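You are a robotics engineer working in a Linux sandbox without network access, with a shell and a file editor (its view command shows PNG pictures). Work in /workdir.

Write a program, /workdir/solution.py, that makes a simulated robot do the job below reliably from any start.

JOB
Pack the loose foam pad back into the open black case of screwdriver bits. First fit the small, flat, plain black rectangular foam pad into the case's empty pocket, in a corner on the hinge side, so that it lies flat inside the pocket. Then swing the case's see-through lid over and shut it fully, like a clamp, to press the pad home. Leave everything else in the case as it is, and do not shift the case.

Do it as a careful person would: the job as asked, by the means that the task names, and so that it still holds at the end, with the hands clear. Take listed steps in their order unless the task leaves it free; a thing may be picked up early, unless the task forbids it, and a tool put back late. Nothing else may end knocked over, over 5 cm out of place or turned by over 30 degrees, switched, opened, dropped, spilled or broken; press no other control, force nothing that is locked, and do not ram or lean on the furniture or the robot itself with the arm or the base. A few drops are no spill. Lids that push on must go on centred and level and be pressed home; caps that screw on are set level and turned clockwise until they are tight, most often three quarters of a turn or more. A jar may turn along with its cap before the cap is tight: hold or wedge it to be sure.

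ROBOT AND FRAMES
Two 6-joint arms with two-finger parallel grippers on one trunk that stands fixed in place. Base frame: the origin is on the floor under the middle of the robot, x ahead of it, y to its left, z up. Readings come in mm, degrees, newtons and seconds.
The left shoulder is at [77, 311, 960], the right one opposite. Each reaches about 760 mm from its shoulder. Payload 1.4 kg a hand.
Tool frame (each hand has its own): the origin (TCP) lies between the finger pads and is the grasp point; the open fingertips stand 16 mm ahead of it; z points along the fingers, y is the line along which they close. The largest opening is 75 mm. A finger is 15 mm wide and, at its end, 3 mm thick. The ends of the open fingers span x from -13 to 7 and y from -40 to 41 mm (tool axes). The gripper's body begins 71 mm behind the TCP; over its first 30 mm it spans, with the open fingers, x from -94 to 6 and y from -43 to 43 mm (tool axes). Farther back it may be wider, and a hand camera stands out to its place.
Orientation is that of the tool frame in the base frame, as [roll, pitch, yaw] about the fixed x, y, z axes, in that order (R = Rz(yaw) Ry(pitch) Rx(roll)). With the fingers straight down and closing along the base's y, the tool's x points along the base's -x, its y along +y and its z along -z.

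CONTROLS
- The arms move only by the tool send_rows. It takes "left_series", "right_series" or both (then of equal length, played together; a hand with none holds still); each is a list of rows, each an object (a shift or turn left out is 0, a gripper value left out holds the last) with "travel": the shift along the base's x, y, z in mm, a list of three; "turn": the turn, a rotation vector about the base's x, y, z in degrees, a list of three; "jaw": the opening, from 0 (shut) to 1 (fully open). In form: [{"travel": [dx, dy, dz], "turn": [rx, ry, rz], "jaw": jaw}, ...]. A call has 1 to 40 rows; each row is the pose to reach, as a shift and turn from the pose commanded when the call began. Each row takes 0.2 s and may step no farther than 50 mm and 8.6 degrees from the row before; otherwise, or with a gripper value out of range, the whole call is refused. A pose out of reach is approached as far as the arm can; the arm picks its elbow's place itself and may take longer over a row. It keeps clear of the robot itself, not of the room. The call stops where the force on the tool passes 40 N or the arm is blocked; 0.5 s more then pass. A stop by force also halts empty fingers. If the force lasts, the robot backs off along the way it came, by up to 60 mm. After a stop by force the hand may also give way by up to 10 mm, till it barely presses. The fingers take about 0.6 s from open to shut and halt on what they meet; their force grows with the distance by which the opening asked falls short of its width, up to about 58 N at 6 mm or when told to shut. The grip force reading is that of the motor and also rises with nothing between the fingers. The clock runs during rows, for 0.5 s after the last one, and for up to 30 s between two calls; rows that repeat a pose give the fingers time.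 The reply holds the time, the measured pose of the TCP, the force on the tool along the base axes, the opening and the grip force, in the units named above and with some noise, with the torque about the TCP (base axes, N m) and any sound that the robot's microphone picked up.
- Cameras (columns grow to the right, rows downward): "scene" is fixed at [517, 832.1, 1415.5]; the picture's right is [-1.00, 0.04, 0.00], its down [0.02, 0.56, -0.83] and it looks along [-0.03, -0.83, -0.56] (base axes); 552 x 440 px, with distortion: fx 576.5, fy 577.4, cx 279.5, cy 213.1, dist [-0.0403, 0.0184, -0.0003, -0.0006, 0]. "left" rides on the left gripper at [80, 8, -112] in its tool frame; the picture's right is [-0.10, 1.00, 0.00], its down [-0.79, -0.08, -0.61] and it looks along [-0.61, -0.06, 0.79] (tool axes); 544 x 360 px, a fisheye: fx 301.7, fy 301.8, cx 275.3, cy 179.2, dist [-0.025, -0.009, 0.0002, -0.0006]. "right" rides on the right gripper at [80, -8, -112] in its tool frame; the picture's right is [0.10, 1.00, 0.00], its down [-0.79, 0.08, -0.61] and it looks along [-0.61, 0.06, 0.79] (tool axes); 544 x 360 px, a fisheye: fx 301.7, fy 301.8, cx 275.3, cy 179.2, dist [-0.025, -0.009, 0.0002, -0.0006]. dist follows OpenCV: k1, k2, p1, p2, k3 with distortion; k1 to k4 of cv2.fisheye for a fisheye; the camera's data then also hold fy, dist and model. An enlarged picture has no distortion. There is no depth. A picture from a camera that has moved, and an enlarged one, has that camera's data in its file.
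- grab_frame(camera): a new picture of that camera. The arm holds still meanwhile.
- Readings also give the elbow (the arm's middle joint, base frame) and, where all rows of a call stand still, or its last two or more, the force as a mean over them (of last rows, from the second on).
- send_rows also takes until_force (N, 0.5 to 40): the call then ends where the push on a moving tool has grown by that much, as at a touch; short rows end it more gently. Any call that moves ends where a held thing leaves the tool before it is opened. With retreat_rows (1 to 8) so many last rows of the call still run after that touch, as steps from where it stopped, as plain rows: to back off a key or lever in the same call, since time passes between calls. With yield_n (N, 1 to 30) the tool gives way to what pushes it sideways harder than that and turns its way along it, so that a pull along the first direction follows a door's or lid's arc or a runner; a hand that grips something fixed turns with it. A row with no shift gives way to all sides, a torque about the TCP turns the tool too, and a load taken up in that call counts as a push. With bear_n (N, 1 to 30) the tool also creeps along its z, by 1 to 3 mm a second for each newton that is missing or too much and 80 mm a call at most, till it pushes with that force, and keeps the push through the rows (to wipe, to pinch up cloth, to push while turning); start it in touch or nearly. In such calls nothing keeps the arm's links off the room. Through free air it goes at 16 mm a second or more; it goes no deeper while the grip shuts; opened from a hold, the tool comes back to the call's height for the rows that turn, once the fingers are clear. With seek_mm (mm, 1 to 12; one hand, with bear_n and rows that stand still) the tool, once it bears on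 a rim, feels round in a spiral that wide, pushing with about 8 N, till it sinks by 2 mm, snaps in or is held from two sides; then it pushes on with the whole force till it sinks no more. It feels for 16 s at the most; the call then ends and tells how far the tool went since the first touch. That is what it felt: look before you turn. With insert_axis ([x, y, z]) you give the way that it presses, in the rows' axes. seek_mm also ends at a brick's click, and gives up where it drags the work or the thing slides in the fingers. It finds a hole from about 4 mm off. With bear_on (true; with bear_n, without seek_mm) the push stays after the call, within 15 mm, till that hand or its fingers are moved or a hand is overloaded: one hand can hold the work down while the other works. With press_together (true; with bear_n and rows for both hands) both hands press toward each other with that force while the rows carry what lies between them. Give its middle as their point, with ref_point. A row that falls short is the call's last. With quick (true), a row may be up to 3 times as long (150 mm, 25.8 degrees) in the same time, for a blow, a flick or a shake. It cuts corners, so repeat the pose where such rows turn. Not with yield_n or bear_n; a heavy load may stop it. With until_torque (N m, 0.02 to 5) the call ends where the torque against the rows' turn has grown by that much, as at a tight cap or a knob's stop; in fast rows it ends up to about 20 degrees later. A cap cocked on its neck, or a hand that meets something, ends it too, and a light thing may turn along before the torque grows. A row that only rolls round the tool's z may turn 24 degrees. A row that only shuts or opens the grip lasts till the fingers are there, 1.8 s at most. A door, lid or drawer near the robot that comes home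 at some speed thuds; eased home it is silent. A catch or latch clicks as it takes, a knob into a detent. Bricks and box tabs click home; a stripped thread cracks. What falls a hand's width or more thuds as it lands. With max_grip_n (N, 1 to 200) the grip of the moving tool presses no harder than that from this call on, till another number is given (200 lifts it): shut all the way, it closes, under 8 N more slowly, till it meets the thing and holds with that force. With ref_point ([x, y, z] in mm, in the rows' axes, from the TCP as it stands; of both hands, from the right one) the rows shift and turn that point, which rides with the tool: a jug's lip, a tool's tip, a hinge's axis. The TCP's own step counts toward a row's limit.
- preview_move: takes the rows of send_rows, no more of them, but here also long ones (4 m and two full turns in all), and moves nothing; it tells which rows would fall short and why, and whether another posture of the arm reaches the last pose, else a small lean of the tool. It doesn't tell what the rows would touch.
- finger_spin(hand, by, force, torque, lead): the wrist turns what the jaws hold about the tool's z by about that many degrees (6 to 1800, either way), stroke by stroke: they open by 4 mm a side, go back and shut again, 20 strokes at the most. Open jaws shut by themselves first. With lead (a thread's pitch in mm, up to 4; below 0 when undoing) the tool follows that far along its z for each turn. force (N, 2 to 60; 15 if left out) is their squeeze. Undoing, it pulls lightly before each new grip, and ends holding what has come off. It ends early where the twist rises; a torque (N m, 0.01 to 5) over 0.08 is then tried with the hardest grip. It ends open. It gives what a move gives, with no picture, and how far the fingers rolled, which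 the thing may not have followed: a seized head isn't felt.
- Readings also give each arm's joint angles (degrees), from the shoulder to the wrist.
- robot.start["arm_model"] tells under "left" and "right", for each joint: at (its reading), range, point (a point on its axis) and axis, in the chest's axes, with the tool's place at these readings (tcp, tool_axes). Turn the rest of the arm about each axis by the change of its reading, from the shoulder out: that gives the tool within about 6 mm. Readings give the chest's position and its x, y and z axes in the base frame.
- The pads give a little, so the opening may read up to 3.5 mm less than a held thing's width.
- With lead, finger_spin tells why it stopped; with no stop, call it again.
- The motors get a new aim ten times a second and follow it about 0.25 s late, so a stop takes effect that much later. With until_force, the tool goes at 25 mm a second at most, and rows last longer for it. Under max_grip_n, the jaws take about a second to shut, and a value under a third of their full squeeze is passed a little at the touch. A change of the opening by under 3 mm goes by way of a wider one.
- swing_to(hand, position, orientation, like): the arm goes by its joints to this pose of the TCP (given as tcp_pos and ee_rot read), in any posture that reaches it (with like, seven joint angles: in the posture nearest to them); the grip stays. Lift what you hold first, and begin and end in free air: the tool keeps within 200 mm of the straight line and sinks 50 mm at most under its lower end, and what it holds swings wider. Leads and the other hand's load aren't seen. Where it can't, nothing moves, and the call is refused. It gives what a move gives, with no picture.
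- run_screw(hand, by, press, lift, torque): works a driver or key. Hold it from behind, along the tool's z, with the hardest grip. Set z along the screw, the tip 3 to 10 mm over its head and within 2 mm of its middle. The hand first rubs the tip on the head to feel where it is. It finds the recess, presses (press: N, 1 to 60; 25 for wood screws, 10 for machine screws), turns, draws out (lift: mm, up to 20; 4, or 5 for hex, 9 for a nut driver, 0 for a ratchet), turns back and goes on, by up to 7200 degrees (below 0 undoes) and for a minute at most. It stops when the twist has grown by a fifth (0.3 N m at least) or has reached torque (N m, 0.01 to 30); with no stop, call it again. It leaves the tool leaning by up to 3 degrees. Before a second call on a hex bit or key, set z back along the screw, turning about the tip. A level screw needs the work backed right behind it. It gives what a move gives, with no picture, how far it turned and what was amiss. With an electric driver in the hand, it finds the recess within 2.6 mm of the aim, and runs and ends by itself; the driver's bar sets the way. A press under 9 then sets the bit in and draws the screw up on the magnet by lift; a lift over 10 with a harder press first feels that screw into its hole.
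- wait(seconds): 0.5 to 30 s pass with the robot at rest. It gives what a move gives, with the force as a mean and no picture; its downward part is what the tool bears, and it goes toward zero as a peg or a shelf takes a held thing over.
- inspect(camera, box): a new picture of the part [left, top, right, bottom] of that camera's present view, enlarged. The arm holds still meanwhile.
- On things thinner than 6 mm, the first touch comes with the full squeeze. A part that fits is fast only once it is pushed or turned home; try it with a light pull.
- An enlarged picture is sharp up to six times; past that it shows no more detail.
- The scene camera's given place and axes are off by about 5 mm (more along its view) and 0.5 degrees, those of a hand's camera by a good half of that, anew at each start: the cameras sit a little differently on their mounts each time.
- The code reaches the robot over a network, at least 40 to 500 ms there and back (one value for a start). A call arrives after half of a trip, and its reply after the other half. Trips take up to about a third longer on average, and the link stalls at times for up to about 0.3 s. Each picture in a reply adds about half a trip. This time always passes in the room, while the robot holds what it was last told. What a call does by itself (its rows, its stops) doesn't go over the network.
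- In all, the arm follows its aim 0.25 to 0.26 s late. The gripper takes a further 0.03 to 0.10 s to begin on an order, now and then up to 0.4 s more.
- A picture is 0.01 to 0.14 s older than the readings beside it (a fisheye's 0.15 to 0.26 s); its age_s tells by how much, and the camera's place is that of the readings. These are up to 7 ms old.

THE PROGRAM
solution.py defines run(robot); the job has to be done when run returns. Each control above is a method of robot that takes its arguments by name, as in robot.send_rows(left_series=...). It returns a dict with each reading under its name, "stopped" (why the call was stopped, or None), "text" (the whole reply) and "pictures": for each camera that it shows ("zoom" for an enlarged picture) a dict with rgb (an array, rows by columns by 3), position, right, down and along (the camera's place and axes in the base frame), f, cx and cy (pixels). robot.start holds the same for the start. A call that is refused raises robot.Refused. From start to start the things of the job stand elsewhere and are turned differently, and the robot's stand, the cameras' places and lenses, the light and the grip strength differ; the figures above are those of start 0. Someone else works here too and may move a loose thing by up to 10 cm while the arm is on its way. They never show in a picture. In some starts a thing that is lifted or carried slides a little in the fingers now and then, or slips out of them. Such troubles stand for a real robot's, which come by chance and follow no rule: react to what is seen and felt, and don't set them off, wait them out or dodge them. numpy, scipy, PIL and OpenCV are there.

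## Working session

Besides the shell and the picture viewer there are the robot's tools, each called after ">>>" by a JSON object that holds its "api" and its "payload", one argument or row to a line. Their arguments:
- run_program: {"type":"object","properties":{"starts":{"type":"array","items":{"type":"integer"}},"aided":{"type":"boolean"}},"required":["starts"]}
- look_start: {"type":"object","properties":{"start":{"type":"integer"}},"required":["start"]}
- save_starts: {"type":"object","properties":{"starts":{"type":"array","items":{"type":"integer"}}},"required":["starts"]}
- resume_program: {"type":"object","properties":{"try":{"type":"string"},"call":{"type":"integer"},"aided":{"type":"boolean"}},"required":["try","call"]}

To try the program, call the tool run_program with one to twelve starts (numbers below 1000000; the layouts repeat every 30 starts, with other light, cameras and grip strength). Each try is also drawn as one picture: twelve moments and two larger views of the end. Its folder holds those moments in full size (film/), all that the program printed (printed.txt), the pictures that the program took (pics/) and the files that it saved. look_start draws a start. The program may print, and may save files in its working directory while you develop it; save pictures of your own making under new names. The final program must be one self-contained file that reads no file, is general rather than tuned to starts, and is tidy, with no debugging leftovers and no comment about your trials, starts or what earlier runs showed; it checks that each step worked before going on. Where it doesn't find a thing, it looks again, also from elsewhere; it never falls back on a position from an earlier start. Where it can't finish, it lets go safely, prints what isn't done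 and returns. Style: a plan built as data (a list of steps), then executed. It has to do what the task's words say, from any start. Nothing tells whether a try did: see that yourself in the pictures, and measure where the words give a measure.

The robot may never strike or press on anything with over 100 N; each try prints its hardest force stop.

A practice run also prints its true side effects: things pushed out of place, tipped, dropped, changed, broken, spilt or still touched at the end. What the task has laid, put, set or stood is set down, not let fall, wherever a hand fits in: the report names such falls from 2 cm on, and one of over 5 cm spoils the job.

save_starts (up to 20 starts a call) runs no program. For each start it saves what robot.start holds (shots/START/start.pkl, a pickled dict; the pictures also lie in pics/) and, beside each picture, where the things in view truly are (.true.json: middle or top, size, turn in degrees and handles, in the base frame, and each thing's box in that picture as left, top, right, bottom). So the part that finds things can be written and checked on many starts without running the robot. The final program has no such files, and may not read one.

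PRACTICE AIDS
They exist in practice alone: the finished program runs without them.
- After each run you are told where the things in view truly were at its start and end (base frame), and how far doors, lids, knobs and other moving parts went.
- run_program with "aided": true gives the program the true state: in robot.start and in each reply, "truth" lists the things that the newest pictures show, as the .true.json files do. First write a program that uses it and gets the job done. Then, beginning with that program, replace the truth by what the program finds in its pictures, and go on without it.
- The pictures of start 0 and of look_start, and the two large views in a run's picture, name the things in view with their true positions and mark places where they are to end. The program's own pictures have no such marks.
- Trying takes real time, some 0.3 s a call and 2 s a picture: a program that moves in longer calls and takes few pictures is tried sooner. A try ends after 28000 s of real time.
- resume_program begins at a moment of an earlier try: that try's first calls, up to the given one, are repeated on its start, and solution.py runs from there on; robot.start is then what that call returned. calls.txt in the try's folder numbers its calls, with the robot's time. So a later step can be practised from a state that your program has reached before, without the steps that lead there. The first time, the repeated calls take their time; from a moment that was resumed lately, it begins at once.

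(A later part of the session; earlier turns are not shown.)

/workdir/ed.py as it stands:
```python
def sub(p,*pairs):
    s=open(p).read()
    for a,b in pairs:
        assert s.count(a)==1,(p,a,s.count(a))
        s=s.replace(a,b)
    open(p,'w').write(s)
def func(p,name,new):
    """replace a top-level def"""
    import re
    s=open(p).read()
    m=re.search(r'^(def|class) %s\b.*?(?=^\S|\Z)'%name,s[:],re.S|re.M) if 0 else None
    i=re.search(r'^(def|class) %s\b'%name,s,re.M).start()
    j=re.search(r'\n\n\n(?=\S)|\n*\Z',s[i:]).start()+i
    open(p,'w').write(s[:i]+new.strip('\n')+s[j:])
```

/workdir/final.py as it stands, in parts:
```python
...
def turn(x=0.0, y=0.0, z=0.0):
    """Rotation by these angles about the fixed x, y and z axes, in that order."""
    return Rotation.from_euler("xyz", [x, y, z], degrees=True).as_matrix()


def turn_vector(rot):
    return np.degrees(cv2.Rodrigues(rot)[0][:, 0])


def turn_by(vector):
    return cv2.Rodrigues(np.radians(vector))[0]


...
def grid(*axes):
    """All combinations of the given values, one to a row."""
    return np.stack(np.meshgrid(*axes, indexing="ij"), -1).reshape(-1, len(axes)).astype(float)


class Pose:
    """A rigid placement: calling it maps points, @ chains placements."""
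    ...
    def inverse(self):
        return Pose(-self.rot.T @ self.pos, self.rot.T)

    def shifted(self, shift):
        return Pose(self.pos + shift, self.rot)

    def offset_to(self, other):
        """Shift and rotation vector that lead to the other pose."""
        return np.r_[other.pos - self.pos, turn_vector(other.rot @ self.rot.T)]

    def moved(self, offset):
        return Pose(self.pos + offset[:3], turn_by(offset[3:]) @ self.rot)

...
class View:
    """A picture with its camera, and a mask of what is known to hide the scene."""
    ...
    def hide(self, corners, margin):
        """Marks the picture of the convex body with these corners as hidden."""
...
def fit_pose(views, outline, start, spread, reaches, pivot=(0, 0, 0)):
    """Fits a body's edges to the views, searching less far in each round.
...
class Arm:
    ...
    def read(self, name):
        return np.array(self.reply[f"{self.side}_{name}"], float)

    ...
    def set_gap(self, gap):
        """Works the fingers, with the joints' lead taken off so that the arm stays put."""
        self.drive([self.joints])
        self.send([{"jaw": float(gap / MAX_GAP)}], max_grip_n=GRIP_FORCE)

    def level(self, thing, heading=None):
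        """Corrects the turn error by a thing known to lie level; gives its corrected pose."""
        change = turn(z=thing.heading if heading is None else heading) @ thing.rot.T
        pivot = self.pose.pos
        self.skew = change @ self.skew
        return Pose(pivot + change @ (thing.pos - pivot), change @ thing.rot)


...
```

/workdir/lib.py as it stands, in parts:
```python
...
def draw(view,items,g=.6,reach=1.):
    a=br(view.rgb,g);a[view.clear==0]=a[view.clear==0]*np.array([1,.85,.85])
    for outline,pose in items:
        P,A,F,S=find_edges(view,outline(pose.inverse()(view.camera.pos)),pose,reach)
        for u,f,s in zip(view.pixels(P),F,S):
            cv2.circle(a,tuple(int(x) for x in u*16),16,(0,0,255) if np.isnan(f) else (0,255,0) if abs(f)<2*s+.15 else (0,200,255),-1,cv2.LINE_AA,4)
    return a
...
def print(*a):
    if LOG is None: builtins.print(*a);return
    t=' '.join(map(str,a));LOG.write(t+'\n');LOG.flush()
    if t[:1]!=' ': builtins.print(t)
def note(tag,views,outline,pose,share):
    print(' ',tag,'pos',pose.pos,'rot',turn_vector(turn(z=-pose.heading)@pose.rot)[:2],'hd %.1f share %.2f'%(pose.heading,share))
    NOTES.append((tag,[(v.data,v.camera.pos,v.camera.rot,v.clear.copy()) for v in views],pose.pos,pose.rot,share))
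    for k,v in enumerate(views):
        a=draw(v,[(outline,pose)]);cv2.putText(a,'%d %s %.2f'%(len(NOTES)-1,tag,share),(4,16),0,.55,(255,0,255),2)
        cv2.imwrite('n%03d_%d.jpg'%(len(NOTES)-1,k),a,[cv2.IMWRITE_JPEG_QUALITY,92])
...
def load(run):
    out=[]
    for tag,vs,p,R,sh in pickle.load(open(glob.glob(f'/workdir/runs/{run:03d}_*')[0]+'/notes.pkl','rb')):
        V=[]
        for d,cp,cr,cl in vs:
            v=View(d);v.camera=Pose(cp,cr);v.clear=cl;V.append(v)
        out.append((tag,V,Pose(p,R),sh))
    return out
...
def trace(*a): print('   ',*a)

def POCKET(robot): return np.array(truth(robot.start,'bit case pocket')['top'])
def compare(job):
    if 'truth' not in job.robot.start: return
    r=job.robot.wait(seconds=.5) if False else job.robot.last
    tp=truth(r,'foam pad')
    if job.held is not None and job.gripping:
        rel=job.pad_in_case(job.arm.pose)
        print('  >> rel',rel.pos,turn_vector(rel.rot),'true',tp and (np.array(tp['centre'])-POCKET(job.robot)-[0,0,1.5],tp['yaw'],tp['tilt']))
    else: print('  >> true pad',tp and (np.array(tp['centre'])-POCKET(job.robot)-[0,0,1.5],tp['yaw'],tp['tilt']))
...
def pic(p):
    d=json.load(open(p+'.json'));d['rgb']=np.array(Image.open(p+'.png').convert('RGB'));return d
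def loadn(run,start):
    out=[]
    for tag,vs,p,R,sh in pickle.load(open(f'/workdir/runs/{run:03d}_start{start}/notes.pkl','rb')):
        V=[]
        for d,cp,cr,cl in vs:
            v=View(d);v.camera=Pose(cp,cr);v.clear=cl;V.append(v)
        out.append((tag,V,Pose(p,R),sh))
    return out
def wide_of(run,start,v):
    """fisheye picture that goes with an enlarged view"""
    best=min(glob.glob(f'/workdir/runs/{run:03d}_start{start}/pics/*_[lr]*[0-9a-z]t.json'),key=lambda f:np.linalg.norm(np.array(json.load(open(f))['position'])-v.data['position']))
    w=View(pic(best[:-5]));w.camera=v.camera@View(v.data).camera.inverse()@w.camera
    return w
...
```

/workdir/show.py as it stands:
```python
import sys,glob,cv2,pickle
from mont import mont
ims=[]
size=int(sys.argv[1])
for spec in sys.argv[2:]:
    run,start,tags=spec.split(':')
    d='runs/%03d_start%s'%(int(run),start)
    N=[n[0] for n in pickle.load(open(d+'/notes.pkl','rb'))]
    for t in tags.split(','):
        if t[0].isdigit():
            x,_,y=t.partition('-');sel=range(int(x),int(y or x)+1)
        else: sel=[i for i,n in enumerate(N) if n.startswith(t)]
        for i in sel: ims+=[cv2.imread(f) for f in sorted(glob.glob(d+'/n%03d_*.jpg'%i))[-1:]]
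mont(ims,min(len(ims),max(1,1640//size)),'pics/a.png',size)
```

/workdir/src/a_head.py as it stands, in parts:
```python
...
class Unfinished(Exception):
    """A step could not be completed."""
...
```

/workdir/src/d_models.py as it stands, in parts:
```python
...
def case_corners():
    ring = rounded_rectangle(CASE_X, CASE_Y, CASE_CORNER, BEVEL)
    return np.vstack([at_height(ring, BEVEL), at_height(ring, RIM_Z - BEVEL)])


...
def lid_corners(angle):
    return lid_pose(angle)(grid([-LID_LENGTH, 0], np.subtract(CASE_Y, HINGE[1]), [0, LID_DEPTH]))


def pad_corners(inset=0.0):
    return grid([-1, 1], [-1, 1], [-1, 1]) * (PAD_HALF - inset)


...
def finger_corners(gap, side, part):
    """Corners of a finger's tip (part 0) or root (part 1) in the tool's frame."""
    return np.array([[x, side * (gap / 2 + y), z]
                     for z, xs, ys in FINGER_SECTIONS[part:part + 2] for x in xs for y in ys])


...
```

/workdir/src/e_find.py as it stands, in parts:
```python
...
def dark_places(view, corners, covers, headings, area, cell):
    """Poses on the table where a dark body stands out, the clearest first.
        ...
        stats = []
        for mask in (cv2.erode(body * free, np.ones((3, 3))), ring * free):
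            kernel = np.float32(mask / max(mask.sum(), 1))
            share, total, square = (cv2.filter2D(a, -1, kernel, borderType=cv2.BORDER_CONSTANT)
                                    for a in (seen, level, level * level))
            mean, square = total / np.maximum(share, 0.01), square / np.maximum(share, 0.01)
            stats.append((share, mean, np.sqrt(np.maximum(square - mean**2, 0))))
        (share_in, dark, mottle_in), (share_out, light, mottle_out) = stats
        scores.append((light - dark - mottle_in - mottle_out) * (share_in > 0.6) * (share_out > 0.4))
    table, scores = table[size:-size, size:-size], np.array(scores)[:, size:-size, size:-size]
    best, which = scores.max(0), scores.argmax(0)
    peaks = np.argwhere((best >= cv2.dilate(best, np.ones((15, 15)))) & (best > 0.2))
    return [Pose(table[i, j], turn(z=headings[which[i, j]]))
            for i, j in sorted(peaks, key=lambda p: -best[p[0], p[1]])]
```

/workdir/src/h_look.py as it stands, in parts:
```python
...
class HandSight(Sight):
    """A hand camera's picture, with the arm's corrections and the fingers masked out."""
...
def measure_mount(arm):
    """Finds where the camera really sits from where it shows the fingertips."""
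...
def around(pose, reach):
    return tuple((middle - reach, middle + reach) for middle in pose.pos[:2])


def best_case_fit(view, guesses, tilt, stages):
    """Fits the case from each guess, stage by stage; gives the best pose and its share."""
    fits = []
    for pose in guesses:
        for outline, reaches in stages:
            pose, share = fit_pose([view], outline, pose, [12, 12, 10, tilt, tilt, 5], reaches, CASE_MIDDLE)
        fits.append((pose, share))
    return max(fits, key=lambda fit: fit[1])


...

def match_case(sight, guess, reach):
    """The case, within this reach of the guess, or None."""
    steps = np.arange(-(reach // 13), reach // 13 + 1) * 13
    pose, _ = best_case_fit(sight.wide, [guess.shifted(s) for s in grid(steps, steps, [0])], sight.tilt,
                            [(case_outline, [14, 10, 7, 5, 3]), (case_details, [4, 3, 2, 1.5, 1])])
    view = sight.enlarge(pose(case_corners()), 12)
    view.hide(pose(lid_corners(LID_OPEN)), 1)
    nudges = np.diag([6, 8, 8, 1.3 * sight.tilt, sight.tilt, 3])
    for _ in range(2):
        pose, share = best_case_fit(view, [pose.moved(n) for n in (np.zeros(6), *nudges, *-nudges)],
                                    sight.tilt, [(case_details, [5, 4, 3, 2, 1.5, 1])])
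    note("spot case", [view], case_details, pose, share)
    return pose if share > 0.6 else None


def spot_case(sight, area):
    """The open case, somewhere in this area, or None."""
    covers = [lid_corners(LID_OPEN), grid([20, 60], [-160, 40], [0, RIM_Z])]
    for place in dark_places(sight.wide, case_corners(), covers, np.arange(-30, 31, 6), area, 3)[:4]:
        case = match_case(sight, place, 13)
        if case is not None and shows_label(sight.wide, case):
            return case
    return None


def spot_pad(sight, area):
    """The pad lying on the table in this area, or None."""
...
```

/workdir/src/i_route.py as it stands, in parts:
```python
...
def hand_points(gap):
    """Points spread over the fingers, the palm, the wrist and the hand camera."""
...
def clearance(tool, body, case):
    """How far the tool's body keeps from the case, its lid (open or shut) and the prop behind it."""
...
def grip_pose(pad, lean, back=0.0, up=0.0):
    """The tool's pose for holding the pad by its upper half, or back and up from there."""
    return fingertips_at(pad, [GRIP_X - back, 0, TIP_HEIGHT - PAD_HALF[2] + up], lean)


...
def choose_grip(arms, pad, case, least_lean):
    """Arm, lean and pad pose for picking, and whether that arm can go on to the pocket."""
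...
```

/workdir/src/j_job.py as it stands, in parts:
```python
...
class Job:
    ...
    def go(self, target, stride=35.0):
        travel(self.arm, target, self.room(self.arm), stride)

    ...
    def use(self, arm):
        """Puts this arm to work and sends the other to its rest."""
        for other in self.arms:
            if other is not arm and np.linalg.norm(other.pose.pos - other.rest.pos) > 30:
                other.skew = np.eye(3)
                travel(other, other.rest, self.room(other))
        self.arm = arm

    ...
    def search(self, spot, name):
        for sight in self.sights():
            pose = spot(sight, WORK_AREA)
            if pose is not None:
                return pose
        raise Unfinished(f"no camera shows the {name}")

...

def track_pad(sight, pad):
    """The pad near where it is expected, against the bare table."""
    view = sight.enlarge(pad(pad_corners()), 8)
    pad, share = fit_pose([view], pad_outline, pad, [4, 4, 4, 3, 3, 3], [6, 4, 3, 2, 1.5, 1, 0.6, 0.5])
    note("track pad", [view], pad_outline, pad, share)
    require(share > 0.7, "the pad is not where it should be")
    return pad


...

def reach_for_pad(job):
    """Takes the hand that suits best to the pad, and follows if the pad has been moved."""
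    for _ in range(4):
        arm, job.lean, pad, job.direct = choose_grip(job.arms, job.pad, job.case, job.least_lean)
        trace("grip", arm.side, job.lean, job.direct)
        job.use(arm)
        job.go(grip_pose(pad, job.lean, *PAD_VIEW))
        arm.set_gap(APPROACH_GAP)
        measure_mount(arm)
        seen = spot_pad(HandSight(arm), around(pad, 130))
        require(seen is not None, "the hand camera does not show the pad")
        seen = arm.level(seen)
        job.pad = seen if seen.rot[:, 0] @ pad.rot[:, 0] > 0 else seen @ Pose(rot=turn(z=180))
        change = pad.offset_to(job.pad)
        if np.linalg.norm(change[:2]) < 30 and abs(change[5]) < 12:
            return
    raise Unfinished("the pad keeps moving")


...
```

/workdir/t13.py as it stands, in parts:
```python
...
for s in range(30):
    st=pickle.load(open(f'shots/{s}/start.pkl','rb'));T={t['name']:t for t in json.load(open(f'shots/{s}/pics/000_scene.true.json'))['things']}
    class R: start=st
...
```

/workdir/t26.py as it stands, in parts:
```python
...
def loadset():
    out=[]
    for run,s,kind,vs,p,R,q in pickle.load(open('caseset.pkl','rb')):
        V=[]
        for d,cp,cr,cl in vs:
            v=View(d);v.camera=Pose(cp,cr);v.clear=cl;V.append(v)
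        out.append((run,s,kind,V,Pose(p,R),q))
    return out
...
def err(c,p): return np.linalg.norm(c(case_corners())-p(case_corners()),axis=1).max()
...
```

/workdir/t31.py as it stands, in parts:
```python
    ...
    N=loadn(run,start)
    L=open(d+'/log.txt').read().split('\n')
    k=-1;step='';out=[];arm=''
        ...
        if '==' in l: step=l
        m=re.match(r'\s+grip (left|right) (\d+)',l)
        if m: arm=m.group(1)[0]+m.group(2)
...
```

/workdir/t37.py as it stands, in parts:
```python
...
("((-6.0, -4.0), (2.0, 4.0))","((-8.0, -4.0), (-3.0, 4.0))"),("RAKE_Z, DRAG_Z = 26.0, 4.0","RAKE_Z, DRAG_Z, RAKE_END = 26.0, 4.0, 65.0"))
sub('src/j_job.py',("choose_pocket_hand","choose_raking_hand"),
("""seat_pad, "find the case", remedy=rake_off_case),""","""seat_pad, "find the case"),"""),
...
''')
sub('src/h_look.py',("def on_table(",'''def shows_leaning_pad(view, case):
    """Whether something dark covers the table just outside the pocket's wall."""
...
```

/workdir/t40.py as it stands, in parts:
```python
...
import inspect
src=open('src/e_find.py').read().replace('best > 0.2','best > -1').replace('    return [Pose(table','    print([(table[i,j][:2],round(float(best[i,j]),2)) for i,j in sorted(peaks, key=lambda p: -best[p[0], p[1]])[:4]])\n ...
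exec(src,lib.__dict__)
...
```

```bash
cd /workdir && cat > t41.py <<'E'
from lib import *
import lib,re
src=open('src/e_find.py').read().replace('best > 0.2','best > 0.01').replace('return [Pose(table[i, j], turn(z=headings[which[i, j]]))','return [(Pose(table[i, j], turn(z=headings[which[i, j]])),best[i,j])').replace('- mottle_in - mottle_out','- W[0]*mottle_in - W[1]*mottle_out')
exec(src,lib.__dict__)
corners=Pose([0,0,4.5])(pad_corners())
WS=[(1,1),(.5,.5),(.3,.7),(.3,.3)]
data=[]
for d in sorted(glob.glob('runs/03[34]_*')):
    L=open(d+'/log.txt').read()
    side,lean=re.search(r'grip (left|right) (\d+)',L).groups()
    P=[np.array(x.split(),float) for x in re.findall(r'spot pad pos \[(.*?)\].*share (?:0\.[789]|1)',L)]
    F=[f for f in sorted(glob.glob(d+'/pics/*_%s.json'%side)) if int(os.path.basename(f)[:3])>8 and json.load(open(f))['position'][2]<935]
    data.append(('hand'+d[-2:],F[1][:-5],around(Pose(P[0]),130),P[1]))
    data.append(('scene'+d[-2:],d+'/pics/000_scene',WORK_AREA,P[0]))
for s in range(30):
    T={t['name']:t for t in json.load(open(f'shots/{s}/pics/000_scene.true.json'))['things']}
    data.append((f'scene{s}',f'shots/{s}/pics/000_scene',WORK_AREA,np.array(T['foam pad']['centre'])))
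R={}
for name,f,area,pad in data:
    v=View(pic(f));out=[]
    for w in WS:
        lib.W=w
        r=lib.dark_places(v,corners,[],np.arange(0,180,12),area,1.5)
        k=[i for i,(p,s) in enumerate(r) if np.linalg.norm((p.pos-pad)[:2])<40]
        k=k[0] if k else -1
        other=[s for i,(p,s) in enumerate(r) if i!=k]
        out.append((k,round(float(r[k][1]),2) if k>=0 else 0,round(float(other[0]),2) if other else 0))
    R[name]=out
    if any(o[0]!=0 for o in out) or out[0][1]<.55: print(name,out)
for kind in('hand','scene'):
    A=np.array([v for n,v in R.items() if n.startswith(kind)]);print(kind,'median true',np.median(A[:,:,1],0),'median false',np.median(A[:,:,2],0),'max false',A[:,:,2].max(0))
E
OMP_NUM_THREADS=1 python t41.py
```

```text
Still running in the background as job /tmp/bash_jobs.1000/431c8188c38a (pid 7005).
```

```bash
cat /tmp/bash_jobs.1000/431c8188c38a/stdout /tmp/bash_jobs.1000/431c8188c38a/stderr
```

```text
hand45 [(-1, 0, 0.15), (0, 0.47, 0.28), (0, 0.47, 0.28), (0, 0.68, 0.33)]
hand median true [0.94 1.18 1.23 1.27] median false [0.   0.11 0.1  0.23] max false [0.15 0.46 0.46 0.67]
scene median true [0.96 1.13 1.18 1.21] median false [0.1  0.51 0.46 0.69] max false [0.54 0.93 0.83 1.08]
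```

```bash
cd /workdir && cat > t42.py <<'E'
from lib import *
import lib,re
src=open('src/e_find.py').read().replace('return [Pose(table[i, j], turn(z=headings[which[i, j]]))','return [(Pose(table[i, j], turn(z=headings[which[i, j]])),best[i,j])').replace('- mottle_in - mottle_out','- W*(mottle_in + mottle_out)')
exec(src,lib.__dict__)
covers = [lid_corners(LID_OPEN), grid([20, 60], [-160, 40], [0, RIM_Z])]
for s in range(30):
    T={t['name']:t for t in json.load(open(f'shots/{s}/pics/000_scene.true.json'))['things']}
    if 'bit case pocket' not in T: continue
    c=np.array(T['bit case pocket']['top']);v=View(pic(f'shots/{s}/pics/000_scene'));out=[]
    for lib.W in(1,.5):
        r=lib.dark_places(v,case_corners(),covers,np.arange(-30,31,6),WORK_AREA,3)
        out.append([(round(np.linalg.norm((p.pos-c)[:2])),round(p.heading),round(float(x),2)) for p,x in r[:2]])
    print(s,out)
E
OMP_NUM_THREADS=1 timeout 500 python t42.py; python show.py 520 34:54:spot\ case; python - <<'E'
import cv2
a=cv2.imread('/workdir/pics/a.png');print(a.shape);cv2.imwrite('/workdir/pics/a.png',a[:520,520:1040] if 0 else cv2.hconcat([a[:520,520:1040],a[520:1040,:520]]))
E
```

```text
0 [[(7, 0, 1.0), (389, 0, 0.22)], [(7, 0, 1.21), (35, 18, 0.51)]]
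1 [[(8, 0, 0.76), (367, 0, 0.24)], [(5, 0, 1.09), (143, 0, 0.69)]]
2 [[(4, 0, 0.89), (47, 24, 0.45)], [(4, 0, 1.17), (49, 24, 0.85)]]
3 [[(9, 0, 0.68)], [(6, 0, 0.99), (142, 0, 0.47)]]
4 [[(12, 0, 0.78)], [(12, 0, 1.09), (475, 0, 0.48)]]
5 [[(4, 0, 0.6)], [(4, 0, 0.86), (534, -6, 0.61)]]
6 [[(13, 0, 0.75)], [(13, 0, 1.09), (138, 0, 0.65)]]
7 [[(4, 0, 0.74), (124, 6, 0.25)], [(7, 0, 1.03), (124, 6, 0.76)]]
8 [[(8, 0, 0.63), (128, -6, 0.28)], [(8, 0, 1.01), (125, -6, 0.8)]]
9 [[(12, 0, 0.65), (313, 0, 0.21)], [(12, 0, 0.99), (317, 0, 0.5)]]
10 [[(7, 0, 1.02), (351, -30, 0.23)], [(7, 0, 1.25), (349, -30, 0.54)]]
11 [[(11, 0, 0.73), (136, 0, 0.35)], [(11, 0, 1.06), (136, 0, 0.81)]]
12 [[(8, 0, 0.79), (346, 0, 0.26)], [(8, 0, 1.05), (343, 0, 0.54)]]
13 [[(10, 0, 0.7)], [(10, 0, 1.02), (263, 0, 0.49)]]
14 [[(7, 0, 0.92), (326, 0, 0.28)], [(7, 0, 1.18), (326, 0, 0.55)]]
15 [[(7, 0, 0.89), (286, -30, 0.28)], [(7, 0, 1.15), (293, -30, 0.57)]]
16 [[(3, 0, 0.81), (369, 0, 0.24)], [(3, 0, 1.07), (47, 30, 0.57)]]
17 [[(7, 0, 1.01)], [(7, 0, 1.24), (240, 0, 0.45)]]
18 [[(15, 0, 0.93), (370, 0, 0.21)], [(15, 0, 1.18), (370, 0, 0.51)]]
19 [[(11, 0, 0.85), (365, 0, 0.24)], [(11, 0, 1.11), (367, 0, 0.53)]]
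20 [[(19, 0, 0.76), (379, 0, 0.26)], [(19, 0, 1.05), (379, 0, 0.54)]]
21 [[(7, 0, 0.7), (393, 0, 0.25)], [(4, 0, 1.01), (392, 0, 0.55)]]
22 [[(12, -6, 0.67), (352, 0, 0.32)], [(12, -6, 1.05), (103, 12, 0.78)]]
23 [[(12, 0, 0.48)], [(12, 0, 0.88), (112, -6, 0.73)]]
24 [[(4, 0, 0.53), (417, 0, 0.22)], [(4, 0, 0.84), (417, 0, 0.53)]]
25 [[(4, 0, 0.61), (377, 0, 0.3)], [(4, 0, 0.97), (107, 12, 0.78)]]
26 [[(12, 0, 0.63), (357, 0, 0.27)], [(9, 0, 0.92), (357, 0, 0.54)]]
27 [[(3, 0, 0.66), (125, -6, 0.21)], [(9, -6, 0.98), (125, -6, 0.7)]]
28 [[(11, 0, 0.69), (349, 0, 0.26)], [(9, 0, 0.95), (349, 0, 0.55)]]
29 [[(7, 0, 0.61), (177, 6, 0.4)], [(7, 0, 0.95), (177, 6, 0.7)]]
(1040, 1560, 3)
```

View /workdir/pics/a.png

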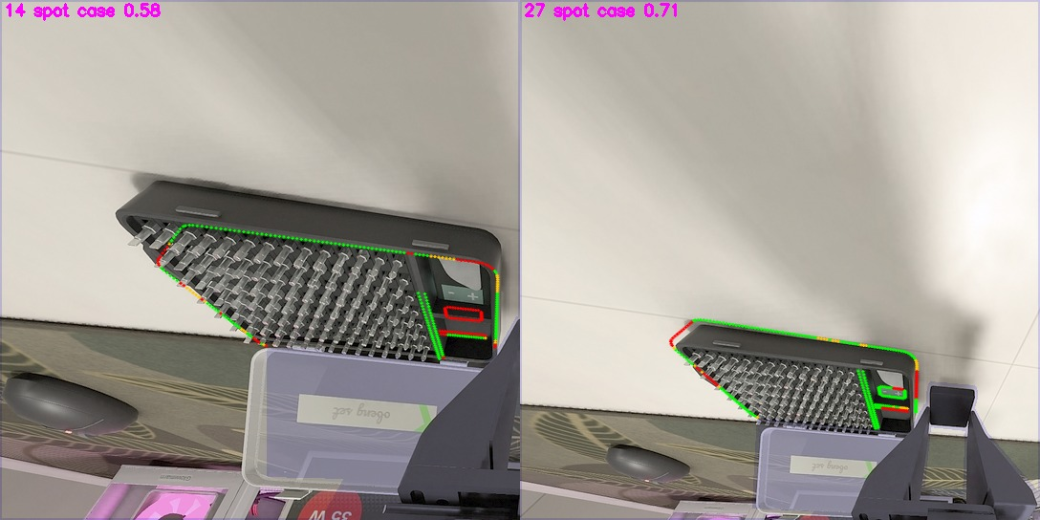

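```bash
cd /workdir && cat t30.py | head -40; ls -la caseset.pkl; cat mkset.py | head -40
```

```text
from lib import *
import lib,time
L=[];lib.trace=lambda *a:L.append([float('%.2f'%x) for x in a[0]])
lying=Pose([0,0,4.5]);covers=[lid_corners(LID_OPEN), grid([20, 60], [-160, 40], [0, RIM_Z])]
def rank(pl,p,tol): 
    r=[i for i,g in enumerate(pl) if np.linalg.norm(g.pos[:2]-p[:2])<tol];return r[:1]
items=[]
for s in range(30):
    T={t['name']:t for t in json.load(open(f'shots/{s}/pics/000_scene.true.json'))['things']}
    items.append((s,f'shots/{s}/pics/000_scene',T))
items.append(('mat',sorted(glob.glob('runs/023_start22/pics/*_scene.json'))[-1][:-5],{'foam pad':{'centre':[610,170]},'bit case pocket':{'top':[542,-90]}}))
for g in sorted(glob.glob('runs/023_start22/pics/*_[lr]*t.json'))[-4:]: items.append(('hand',g[:-5],items[30][2]))
for s,f,T in items[int(sys.argv[1])::2]:
    v=View(pic(f));t=time.time();L.clear()
    a=dark_places(v,case_corners(),covers,np.arange(-30,31,6),WORK_AREA,3);b=dark_places(v,lying(pad_corners()),[],np.arange(0,180,12),WORK_AREA,1.5)
    builtins.print(s,'case',rank(a,np.array(T['bit case pocket']['top']),30),L[0][:3],'pad',rank(b,np.array(T['foam pad']['centre']),25),L[1],'%.0f'%(time.time()-t))
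-rw-r--r-- 1 agent agent 119692350 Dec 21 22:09 caseset.pkl
from lib import *
out=[]
rng=np.random.default_rng(0)
class R: pass
for run in (21,22,23):
  for d in sorted(glob.glob(f'runs/{run:03d}_*')):
    s=int(d.split('start')[1]);N=loadn(run,s);seen=set()
    r=R();r.start=pickle.load(open(f'shots/{s%30}/start.pkl','rb'))
    for i,(tag,V,p,sh) in enumerate(N):
        if tag!='spot case': continue
        z=V[0];cam=z.camera
        prev=N[i-1][0]
        kind='scene' if z.data['position'][2]>1100 else 'lid' if prev=='fingers' else 'carry' if prev=='track pad' else None
        if kind is None or kind in seen or (s==22 and kind=='scene' and i>0): continue
        seen.add(kind)
        if kind=='scene':
            w=View(pic(d+'/pics/001_scene'))
        else:
            fs=glob.glob(d+'/pics/*_[lr]*[0-9a-z]t.json')
            best=min(fs,key=lambda f:np.linalg.norm(np.array(json.load(open(f))['position'])-z.data['position'])+ (1e-3 if 0 else 0))
            w=wide_of(run,s,z);side='left' if 'left' in best else 'right'
            tool=w.camera@Arm(r,side).stated_mount.inverse()
            for sd in (-1,1):
                for part in (0,1): w.hide(tool(finger_corners(75 if kind=='lid' else 30.2,sd,part)),2.5)
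            w.hide(tool(PALM),1.5)
            if kind=='carry': w.hide(N[i-1][2](pad_corners()),1.5)
        best=None
        for k in range(40):
            g=p.moved(rng.uniform(-1,1,6)*[12,14,14,4,4,2]*(k>0)*([1,1,.3,.1,.1,1] if kind=='scene' else 1))
            t=.7 if kind=='scene' else 4
            c,q=fit_pose([w,z],case_details,g,[12,12,10,t,t,5],[8,5,3,2,1.5,1],CASE_MIDDLE)
            if best is None or q>best[0]: best=(q,c)
        c,q=fit_pose([w,z],case_details,best[1],[12,12,10,t,t,5],[2,1.5,1],CASE_MIDDLE)
        print(run,s,kind,'%.2f -> %.2f'%(sh,q),p.offset_to(c),flush=True) if 0 else builtins.print(run,s,kind,'%.2f -> %.2f'%(sh,q),p.offset_to(c),flush=True)
        out.append((run,s,kind,[(v.data,v.camera.pos,v.camera.rot,v.clear) for v in (w,z)],c.pos,c.rot,q))
pickle.dump(out,open('caseset.pkl','wb'))
```

```bash
cd /workdir && grep -l caseset *.py; cat $(grep -l caseset t*.py | tail -1); cat > t43.py <<'E'
from lib import *
import lib
N=loadn(34,54)
z=N[14][1][0];w=wide_of(34,54,z)
class R: start=pickle.load(open('shots/24/start.pkl','rb'))
tool=w.camera@Arm(R,'right').stated_mount.inverse()
for sd in (-1,1):
    for part in (0,1): w.hide(tool(finger_corners(30.2,sd,part)),2.5)
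w.hide(tool(grid(*PALM)),1.5);w.hide(N[13][2](pad_corners()),1.5)
guess=Pose([486.24,-106.54,725.5],turn(z=-.2))
steps=np.arange(-2,3)*13;fits=[]
for s in grid(steps,steps,[0]):
    p=guess.shifted(s)
    for o,r in [(case_outline, [14, 10, 7, 5, 3]), (case_details, [4, 3, 2, 1.5, 1])]:
        p,q=fit_pose([w],o,p,[12,12,10,4,4,5],r,CASE_MIDDLE)
    p2,q2=fit_pose([z],case_details,p,[12,12,10,4,4,5],[5,4,3,2,1.5,1],CASE_MIDDLE)
    fits.append((q,s[:2],p.pos,turn_vector(p.rot),q2,p2.pos,turn_vector(p2.rot)))
for f in sorted(fits,key=lambda f:-f[0])[:12]: print('%.2f'%f[0],*f[1:4],'%.2f'%f[4],*f[5:])
E
OMP_NUM_THREADS=1 python t43.py
```

```text
mkset.py
t26.py
from lib import *
import copy,time
def loadset():
    out=[]
    for run,s,kind,vs,p,R,q in pickle.load(open('caseset.pkl','rb')):
        V=[]
        for d,cp,cr,cl in vs:
            v=View(d);v.camera=Pose(cp,cr);v.clear=cl;V.append(v)
        out.append((run,s,kind,V,Pose(p,R),q))
    return out
def opened(v,pose,mm):
    v=copy.copy(v);n=int(mm*v.focal/np.linalg.norm(pose(CASE_MIDDLE)-v.camera.pos))|1
    v.gray=cv2.morphologyEx(v.gray,cv2.MORPH_OPEN,np.ones((n,n)));return v
def err(c,p): return np.linalg.norm(c(case_corners())-p(case_corners()),axis=1).max()
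if __name__=='__main__':
  S=loadset();rng=np.random.default_rng(1);res={}
  for run,s,kind,V,p,q in S[int(sys.argv[1])::2]:
    t=.7 if kind=='scene' else 4;sp=[12,12,10,t,t,5]
    for vi,v in enumerate(V):
      o=opened(v,p,7)
      for k in range(4):
        g=p.moved(rng.uniform(-1,1,6)*[10,10,10,t,t,3])
        def two(vv):
            c,_=fit_pose([vv],case_outline,g,sp,[14,10,7,5,3],CASE_MIDDLE)
            return fit_pose([v],case_details,c,sp,[3,2,1.5,1],CASE_MIDDLE)
        for name,f in (('v0',lambda:fit_pose([v],case_details,g,sp,[10,8,5,4,3,2,1.5,1],CASE_MIDDLE)),('v1',lambda:two(v)),('v2',lambda:two(o))):
            c,sh=f();res.setdefault((kind,vi,name),[]).append(err(c,p)<(8 if kind=='scene' else 4))
  for k in sorted(res): print(k,'%.2f'%np.mean(res[k]),len(res[k]))
0.64 [-13.  26.] [487.97 -90.02 724.05] [-0.72  2.48 -5.28] 0.63 [487.26 -89.32 724.81] [-0.61  2.79 -5.35]
0.64 [ 0. 26.] [487.97 -90.03 724.05] [-0.72  2.47 -5.28] 0.63 [487.24 -89.31 724.82] [-0.62  2.8  -5.36]
0.55 [13. 13.] [485.72 -91.89 728.42] [ 1.48 -1.73 -2.26] 0.59 [485.7  -91.76 728.74] [ 1.52 -1.84 -2.02]
0.55 [-26.  13.] [485.68 -91.87 728.45] [ 1.49 -1.69 -2.25] 0.59 [485.69 -91.76 728.75] [ 1.52 -1.84 -2.02]
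0.55 [-26.  26.] [485.68 -91.87 728.45] [ 1.49 -1.69 -2.25] 0.59 [485.69 -91.76 728.75] [ 1.52 -1.84 -2.02]
0.55 [0. 0.] [485.75 -91.91 728.4 ] [ 1.47 -1.73 -2.27] 0.59 [485.69 -91.76 728.75] [ 1.52 -1.84 -2.02]
0.55 [13. 26.] [485.71 -91.86 728.43] [ 1.48 -1.69 -2.27] 0.59 [485.69 -91.76 728.75] [ 1.52 -1.84 -2.02]
0.55 [-13.   0.] [485.74 -91.91 728.41] [ 1.48 -1.73 -2.26] 0.59 [485.69 -91.76 728.76] [ 1.52 -1.84 -2.02]
0.55 [-13.  13.] [485.73 -91.89 728.42] [ 1.48 -1.71 -2.27] 0.59 [485.69 -91.76 728.75] [ 1.52 -1.84 -2.02]
0.55 [ 0. 13.] [485.74 -91.9  728.41] [ 1.48 -1.72 -2.27] 0.59 [485.69 -91.76 728.75] [ 1.52 -1.84 -2.02]
0.54 [13.  0.] [485.72 -91.88 728.43] [ 1.48 -1.71 -2.27] 0.59 [485.69 -91.76 728.75] [ 1.52 -1.84 -2.02]
0.48 [ 13. -13.] [ 486.46 -105.6   727.33] [ 4.82 -2.65  0.17] 0.51 [ 486.24 -105.61  727.79] [ 4.93 -2.63  0.45]
```

```bash
cd /workdir && cat >> t43.py <<'E'
print('multi');rng=np.random.default_rng(0);fits=[]
for k in range(60):
    g=Pose([492,-91,724],turn(z=-3)).moved(rng.uniform(-1,1,6)*[8,8,8,3,3,2])
    c,q=fit_pose([z],case_details,g,[12,12,10,4,4,5],[5,4,3,2,1.5,1],CASE_MIDDLE);fits.append((q,c))
fits.sort(key=lambda f:-f[0])
for q,c in fits[:60:6]: print('%.2f'%q,c.pos,turn_vector(c.rot))
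a=draw(z,[(case_details,fits[0][1])],1.);cv2.imwrite('pics/a.png',cv2.resize(a[200:,:],None,fx=1.4,fy=1.4) if a.shape[0]>500 else a);print(a.shape)
E
OMP_NUM_THREADS=1 python t43.py | tail -12; grep -A14 "488.05" runs/034_start54/log.txt | grep -v "lead off"| cut -c1-130
```

```text
multi
0.82 [490.54 -89.96 724.  ] [-1.11  0.02 -4.02]
0.65 [492.07 -89.86 722.97] [ 1.67 -0.43 -3.73]
0.65 [492.02 -89.81 723.09] [ 1.69 -0.54 -3.7 ]
0.63 [487.25 -89.32 724.82] [-0.63  2.78 -5.36]
0.62 [487.27 -89.3  724.84] [-0.57  2.74 -5.33]
0.59 [485.73 -91.82 728.61] [ 1.48 -1.74 -2.06]
0.58 [490.05 -91.1  723.36] [-1.02  1.26 -5.79]
0.44 [504.54 -91.11 722.81] [-1.43  3.34 -4.55]
0.38 [505.83 -94.19 722.16] [-0.87  2.67 -3.97]
0.33 [486.07 -94.02 714.49] [-0.46 -2.18 -2.85]
(544, 544, 3)
  spot case pos [488.05 -89.44 724.85] rot [-0.39  0.94] hd -4.8 share 0.71
    case [493.26 -84.6  725.47] skew [-0.9   0.9   4.62]
    == lower the pad into the pocket lower_pad
    slide -0.15
  track case pos [495.77 -86.28 722.62] rot [-1.   -0.82] hd 0.7 share 0.89
    slide -0.14
  track case pos [494.34 -86.   721.35] rot [-0.38  0.19] hd -0.4 share 0.92
    settle [-0.65 -1.36 -0.41 -0.16  0.27  0.02]
    settle [ 0.45  0.04 -0.61  0.03 -0.13 -0.02]
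    slide -0.14
  track case pos [494.49 -85.76 720.9 ] rot [-0.04 -0.07] hd -0.1 share 0.92
    miss 1.05
  track case pos [493.42 -85.31 720.87] rot [0.12 0.02] hd -0.1 share 0.91
    overhang 6.1 sunk 2.9
    == let go of the pad release_pad
```

View /workdir/pics/a.png

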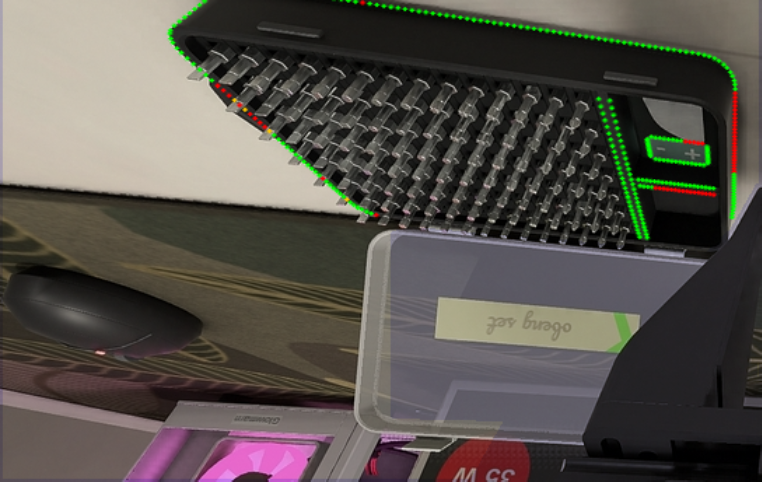

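```bash
cd /workdir && python - <<'E'
from ed import *
func('src/h_look.py','match_case','''
def match_case(sight, guess, reach):
    """The case, within this reach of the guess, or None. A poor fit is shaken and tried again."""
    steps = np.arange(-(reach // 13), reach // 13 + 1) * 13
    rough = [(case_outline, [14, 10, 7, 5, 3]), (case_details, [4, 3, 2, 1.5, 1])]
    fits = case_fits(sight.wide, [guess.shifted(s) for s in grid(steps, steps, [0])], sight.tilt, rough)
    view = sight.enlarge(fits[0][0](case_corners()), 12)
    view.hide(fits[0][0](lid_corners(LID_OPEN)), 1)
    shakes = np.random.default_rng(0).uniform(-1, 1, (7, 3, 4, 6)) * [6, 6, 6, 0.7 * sight.tilt, 0.7 * sight.tilt, 2]
    for batch in shakes:
        guesses = [pose.moved(shake) for (pose, _), some in zip(fits, batch) for shake in (np.zeros(6), *some)]
        fits = case_fits(view, guesses, sight.tilt, [(case_details, [5, 4, 3, 2, 1.5, 1])])
        if fits[0][1] > 0.8:
            break
    note("spot case", [view], case_details, *fits[0])
    return fits[0][0] if fits[0][1] > 0.6 else None
''')
func('src/h_look.py','best_case_fit','''
def case_fits(view, guesses, tilt, stages):
    """Fits the case from each guess; gives the different poses found and their shares, best first."""
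    fits, different = [], []
    for pose in guesses:
        for outline, reaches in stages:
            pose, share = fit_pose([view], outline, pose, [12, 12, 10, tilt, tilt, 5], reaches, CASE_MIDDLE)
        fits.append((pose, share))
    for pose, share in sorted(fits, key=lambda fit: -fit[1]):
        if all(np.linalg.norm(pose.offset_to(other)) > 2 for other, _ in different):
            different.append((pose, share))
    return different
''')
sub('src/e_find.py',('(light - dark - mottle_in - mottle_out) * (share_in > 0.6) * (share_out > 0.4))','contrast * (share_in > 0.6) * (share_out > 0.4))'),
('        scores.append(','        contrast = light - dark - (mottle_in + mottle_out) / 2\n        scores.append('))
E
cat > t44.py <<'E'
from lib import *
import lib,copy,time
from t26 import loadset,err
lib.note=lambda *a:None
old=open('bak/src_031/h_look.py').read();old=old[old.index('def best_case_fit'):old.index('def spot_case')].replace('def match_case','def match_old');exec(old,lib.__dict__)
S=[x for x in loadset() if x[2]!='scene']
N=loadn(34,54);z=N[14][1][0];w=wide_of(34,54,z)
class R: start=pickle.load(open('shots/24/start.pkl','rb'))
tool=w.camera@Arm(R,'right').stated_mount.inverse()
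for sd in (-1,1):
    for part in (0,1): w.hide(tool(finger_corners(30.2,sd,part)),2.5)
w.hide(tool(grid(*PALM)),1.5);w.hide(N[13][2](pad_corners()),1.5)
S=S[int(sys.argv[1])::2]+[(34,54,'hard',[w,z],Pose([490.54,-89.96,724],turn_by([-1.11,.02,-4.02])),.82)]*4
class Si:
    tilt=4.
    def __init__(s,V): s.wide,s.z=V
    def enlarge(s,*a): v=copy.copy(s.z);v.clear=v.clear.copy();return v
rng=np.random.default_rng(int(sys.argv[1]));res={}
for run,s,kind,V,p,q in S:
    g=Pose(p.pos+rng.uniform(-1,1,3)*[18,22,8])
    out=[]
    for f in(lib.match_old,lib.match_case):
        t=time.time();c=f(Si(V),g,26);e=99 if c is None else err(c,p);out.append((round(e,1),round(time.time()-t,1)))
        res.setdefault((kind,f.__name__),[]).append((e<4,e==99,time.time()-t))
    if max(o[0] for o in out)>4: print(run,s,kind,'%.2f'%q,out)
for k in sorted(res): print(k,np.mean(res[k],0),len(res[k]))
E
(OMP_NUM_THREADS=1 python t44.py 0 >a0.txt 2>&1 & OMP_NUM_THREADS=1 python t44.py 1 >a1.txt 2>&1; wait); cat a0.txt a1.txt | sed 's/np.float64//g'
```

```text
34 54 hard 0.82 [((8.6), 2.3), ((0.1), 2.9)]
34 54 hard 0.82 [((8.6), 2.7), ((0.1), 2.8)]
34 54 hard 0.82 [((8.8), 2.4), ((0.1), 2.4)]
34 54 hard 0.82 [((8.6), 2.3), ((0.1), 2.6)]
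('carry', 'match_case') [1.   0.   2.13] 5
('carry', 'match_old') [1.   0.   2.47] 5
('hard', 'match_case') [1.   0.   2.68] 4
('hard', 'match_old') [0.   0.   2.44] 4
('lid', 'match_case') [1.   0.   1.93] 15
('lid', 'match_old') [1.   0.   2.41] 15
23 7 carry 0.75 [((4.7), 2.6), ((4.7), 2.0)]
34 54 hard 0.82 [((0.0), 2.6), ((8.4), 6.1)]
34 54 hard 0.82 [(99, 3.2), ((0.0), 3.2)]
34 54 hard 0.82 [((8.6), 2.5), ((0.1), 2.5)]
34 54 hard 0.82 [((8.6), 3.1), ((0.1), 2.8)]
('carry', 'match_case') [0.94 0.   2.84] 16
('carry', 'match_old') [0.94 0.   2.48] 16
('hard', 'match_case') [0.75 0.   3.62] 4
('hard', 'match_old') [0.25 0.25 2.85] 4
('lid', 'match_case') [1.   0.   1.82] 3
('lid', 'match_old') [1.   0.   2.17] 3
```

```bash
cd /workdir && grep -v "lead off\|travel" runs/023_start22/log.txt | sed -n 1,34p | cut -c1-260; python - <<'E'
import glob,re,numpy as np
# how the pad's sighted place changed between the scene look and the next confirmed look
for d in sorted(glob.glob('/workdir/runs/0[123]*')):
    try: L=open(d+'/log.txt').read()
    except: continue
    L=L.split('grip along')[0]
    c=re.search(r'spot case pos \[(.*?)\]',L);P=[np.array(x.split(),float) for x in re.findall(r'spot pad pos \[(.*?)\].*share (?:0\.[789]|1)',L)]
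    if c and len(P)>1 and np.linalg.norm((P[-1]-P[0])[:2])>38:
        c=np.array(c.group(1).split(),float);print(d[14:],np.round(P[0]-c)[:2],'->',np.round(P[-1]-c)[:2],end=' | ')
E
```

```text
    == find the case
  spot case pos [535.84 -98.22 717.05] rot [-0.07  0.03] hd -0.2 share 0.47
  spot case pos [669.56 235.5  725.75] rot [0.13 0.04] hd 1.9 share 0.28
  spot case pos [ 648.95 -116.13  717.88] rot [ 0.32 -0.19] hd -0.5 share 0.24
  spot case pos [ 684.32 -254.55  722.87] rot [-0.07  0.02] hd 1.9 share 0.43
  spot case pos [535.23 -98.21 716.47] rot [0.13 0.04] hd -0.4 share 0.48
  spot case pos [668.92 231.56 724.69] rot [0.14 0.06] hd 1.9 share 0.27
  spot case pos [539.68 -99.01 725.82] rot [1.48 3.16] hd -0.8 share 0.48
  spot case pos [665.61  77.54 724.79] rot [ 0.1  -2.85] hd -0.8 share 0.73
    == find the pad
  spot pad pos [422.02  45.43 726.07] rot [-0.61 -1.38] hd 136.0 share 0.96
    == reach for the pad
    grip left 26 False
  fingers pos [391.16  69.72 797.25] rot [175.31   0.06] hd 136.1 share 0.93
  spot pad pos [423.33  31.56 733.63] rot [1.07 4.96] hd 136.5 share 1.00
    == grip the pad
  fingers pos [417.16  40.95 764.62] rot [-175.54    0.01] hd 136.3 share 0.94
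  track pad pos [419.61  35.17 732.01] rot [-0.11  0.12] hd -43.7 share 1.00
    settle [ 0.25 -0.69  0.65 -0.26 -0.1   0.16]
  track pad pos [419.92  34.53 731.62] rot [-0.01 -0.03] hd -43.6 share 1.00
  track pad pos [419.63  35.69 733.03] rot [-0.33 -0.67] hd -43.9 share 0.99
    grip along -0.6 height 4.2 cant 0.8 gap 30.0 force 14.0
    == bring the pad to the case
bring the pad to the case: the pad needs another grip to reach the pocket
    == find the case
  spot case pos [ 684.53 -256.77  723.07] rot [-0.02  0.  ] hd 1.9 share 0.44
  spot case pos [535.72 -98.27 716.96] rot [ 0.06 -0.01] hd -0.3 share 0.47
  spot case pos [669.42 238.55 725.74] rot [0.12 0.01] hd 1.9 share 0.24
  spot case pos [ 684.27 -256.2   722.75] rot [-0.01  0.  ] hd 1.9 share 0.44
  spot case pos [535.69 -98.27 716.93] rot [ 0.05 -0.02] hd -0.3 share 0.47
  spot case pos [668.64 232.01 724.41] rot [0.1  0.02] hd 2.0 share 0.22
  spot case pos [536.28 -97.38 728.74] rot [4.   3.67] hd 1.5 share 0.50
  spot case pos [666.07  76.92 724.16] rot [-0.06 -2.78] hd -1.0 share 0.71
    == find the pad
021_start1 [-53.  78.] -> [-128.   24.] | 021_start2 [ 14. 258.] -> [ -2. 346.] | 021_start4 [-73. 217.] -> [ -9. 290.] | 022_start7 [-16. 278.] -> [-17. 346.] | 023_start16 [-36. 133.] -> [-17.  68.] | 024_start22 [-115.  136.] -> [-122.   81.] | 024_start24 [-98. 180.] -> [-101.   96.] | 025_start19 [-15. 256.] -> [-31. 331.] | 030_start21 [-115.   39.] -> [-126.   96.] | 032_start6 [-29. 235.] -> [-82. 238.] | 033_start40 [ 12. 236.] -> [-47. 202.] | 033_start42 [-53. 198.] -> [-109.  213.] | 033_start43 [  8. 163.] -> [-71. 124.] | 034_start46 [-35. 128.] -> [-33. 214.] | 034_start49 [-12. 251.] -> [ 16. 342.] | 034_start55 [-29. 174.] -> [-76. 149.] | 
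```

```bash
cd /workdir && python - <<'E'
from ed import *
func('src/j_job.py','reach_for_pad','''
def reach_for_pad(job):
    """Takes the hand that suits best to the pad, and follows if the pad has been moved."""
    for _ in range(4):
        arm, job.lean, pad, job.direct = choose_grip(job.arms, job.pad, job.case, job.least_lean)
        trace("grip", arm.side, job.lean, job.direct)
        job.use(arm)
        arm.set_gap(APPROACH_GAP)
        seen = look_at_pad(job, pad)
        job.pad = seen if seen.rot[:, 0] @ pad.rot[:, 0] > 0 else seen @ Pose(rot=turn(z=180))
        change = pad.offset_to(job.pad)
        if np.linalg.norm(change[:2]) < 30 and abs(change[5]) < 12:
            return
    raise Unfinished("the pad keeps moving")
''')
sub('src/j_job.py',('''def track_pad(sight, pad):''','''def look_at_pad(job, pad):
    """The pad within a hand's width of this pose: seen as the hand will grip it, else more steeply."""
    for lean in (job.lean, job.lean / 2):
        view = grip_pose(pad, lean, *PAD_VIEW)
        if clearance(view, hand_points(APPROACH_GAP), job.case) > 10:
            job.go(view)
            measure_mount(job.arm)
            seen = spot_pad(HandSight(job.arm), around(pad, 130))
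            if FORCE_SECOND and lean == job.lean: seen = None  # dev
            if seen is not None:
                return job.arm.level(seen)
    raise Unfinished("the hand camera does not show the pad")


def track_pad(sight, pad):'''))
E
echo "
FORCE_SECOND=False" >> lib.py
cat > t45.py <<'E'
from lib import *
rng=np.random.default_rng(int(sys.argv[1]));n=bad=0
for s in range(int(sys.argv[1]),30,2):
    st=pickle.load(open(f'shots/{s}/start.pkl','rb'));T={t['name']:t for t in json.load(open(f'shots/{s}/pics/000_scene.true.json'))['things']}
    class R: start=st
    arms=[Arm(R,'right'),Arm(R,'left')]
    case=Pose(np.array(T['bit case pocket']['top'])-[0,0,3]);p0=np.array(T['foam pad']['centre'])
    for k in range(40):
        a=rng.uniform(0,6.28);p=p0+rng.uniform(40,100)*np.array([np.cos(a),np.sin(a),0])
        pad=Pose(p,turn(z=T['foam pad']['yaw']+90+rng.uniform(-30,30)));rel=p-case.pos
        C=case.inverse()(pad(pad_corners()))[:,:2];gap=np.linalg.norm(C-np.clip(C,[-70,-140],[25,20]),axis=1).min()
        if rel[0]>22 or gap<10: continue
        n+=1
        try: choose_grip(arms,pad,case,0)
        except Unfinished: bad+=1;print(s,case.pos[:2],'rel',np.round(rel[:2]),'hd',round(pad.heading),'gap',round(gap))
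print(n,bad)
E
(OMP_NUM_THREADS=1 python t45.py 0 >a0.txt 2>&1 & OMP_NUM_THREADS=1 python t45.py 1 >a1.txt 2>&1; wait); cat a0.txt a1.txt | head -50
```

```text
16 [592. -90.] rel [-39.  57.] hd -178 gap 21
16 [592. -90.] rel [-46.  56.] hd 137 gap 11
16 [592. -90.] rel [18. 58.] hd 141 gap 13
20 [542. -90.] rel [ 18. 157.] hd 64 gap 112
495 4
1 [542. -40.] rel [14. 97.] hd -119 gap 52
1 [542. -40.] rel [ 17. 109.] hd -96 gap 68
1 [542. -40.] rel [ -3. 150.] hd -106 gap 107
1 [542. -40.] rel [  5. 127.] hd -124 gap 82
13 [592.  10.] rel [-17. 128.] hd 61 gap 83
13 [592.  10.] rel [ 20. 128.] hd 59 gap 83
13 [592.  10.] rel [ 13. 116.] hd 62 gap 71
13 [592.  10.] rel [  3. 131.] hd 68 gap 87
13 [592.  10.] rel [-23. 138.] hd 61 gap 94
13 [592.  10.] rel [ 1. 95.] hd 64 gap 50
464 10
```

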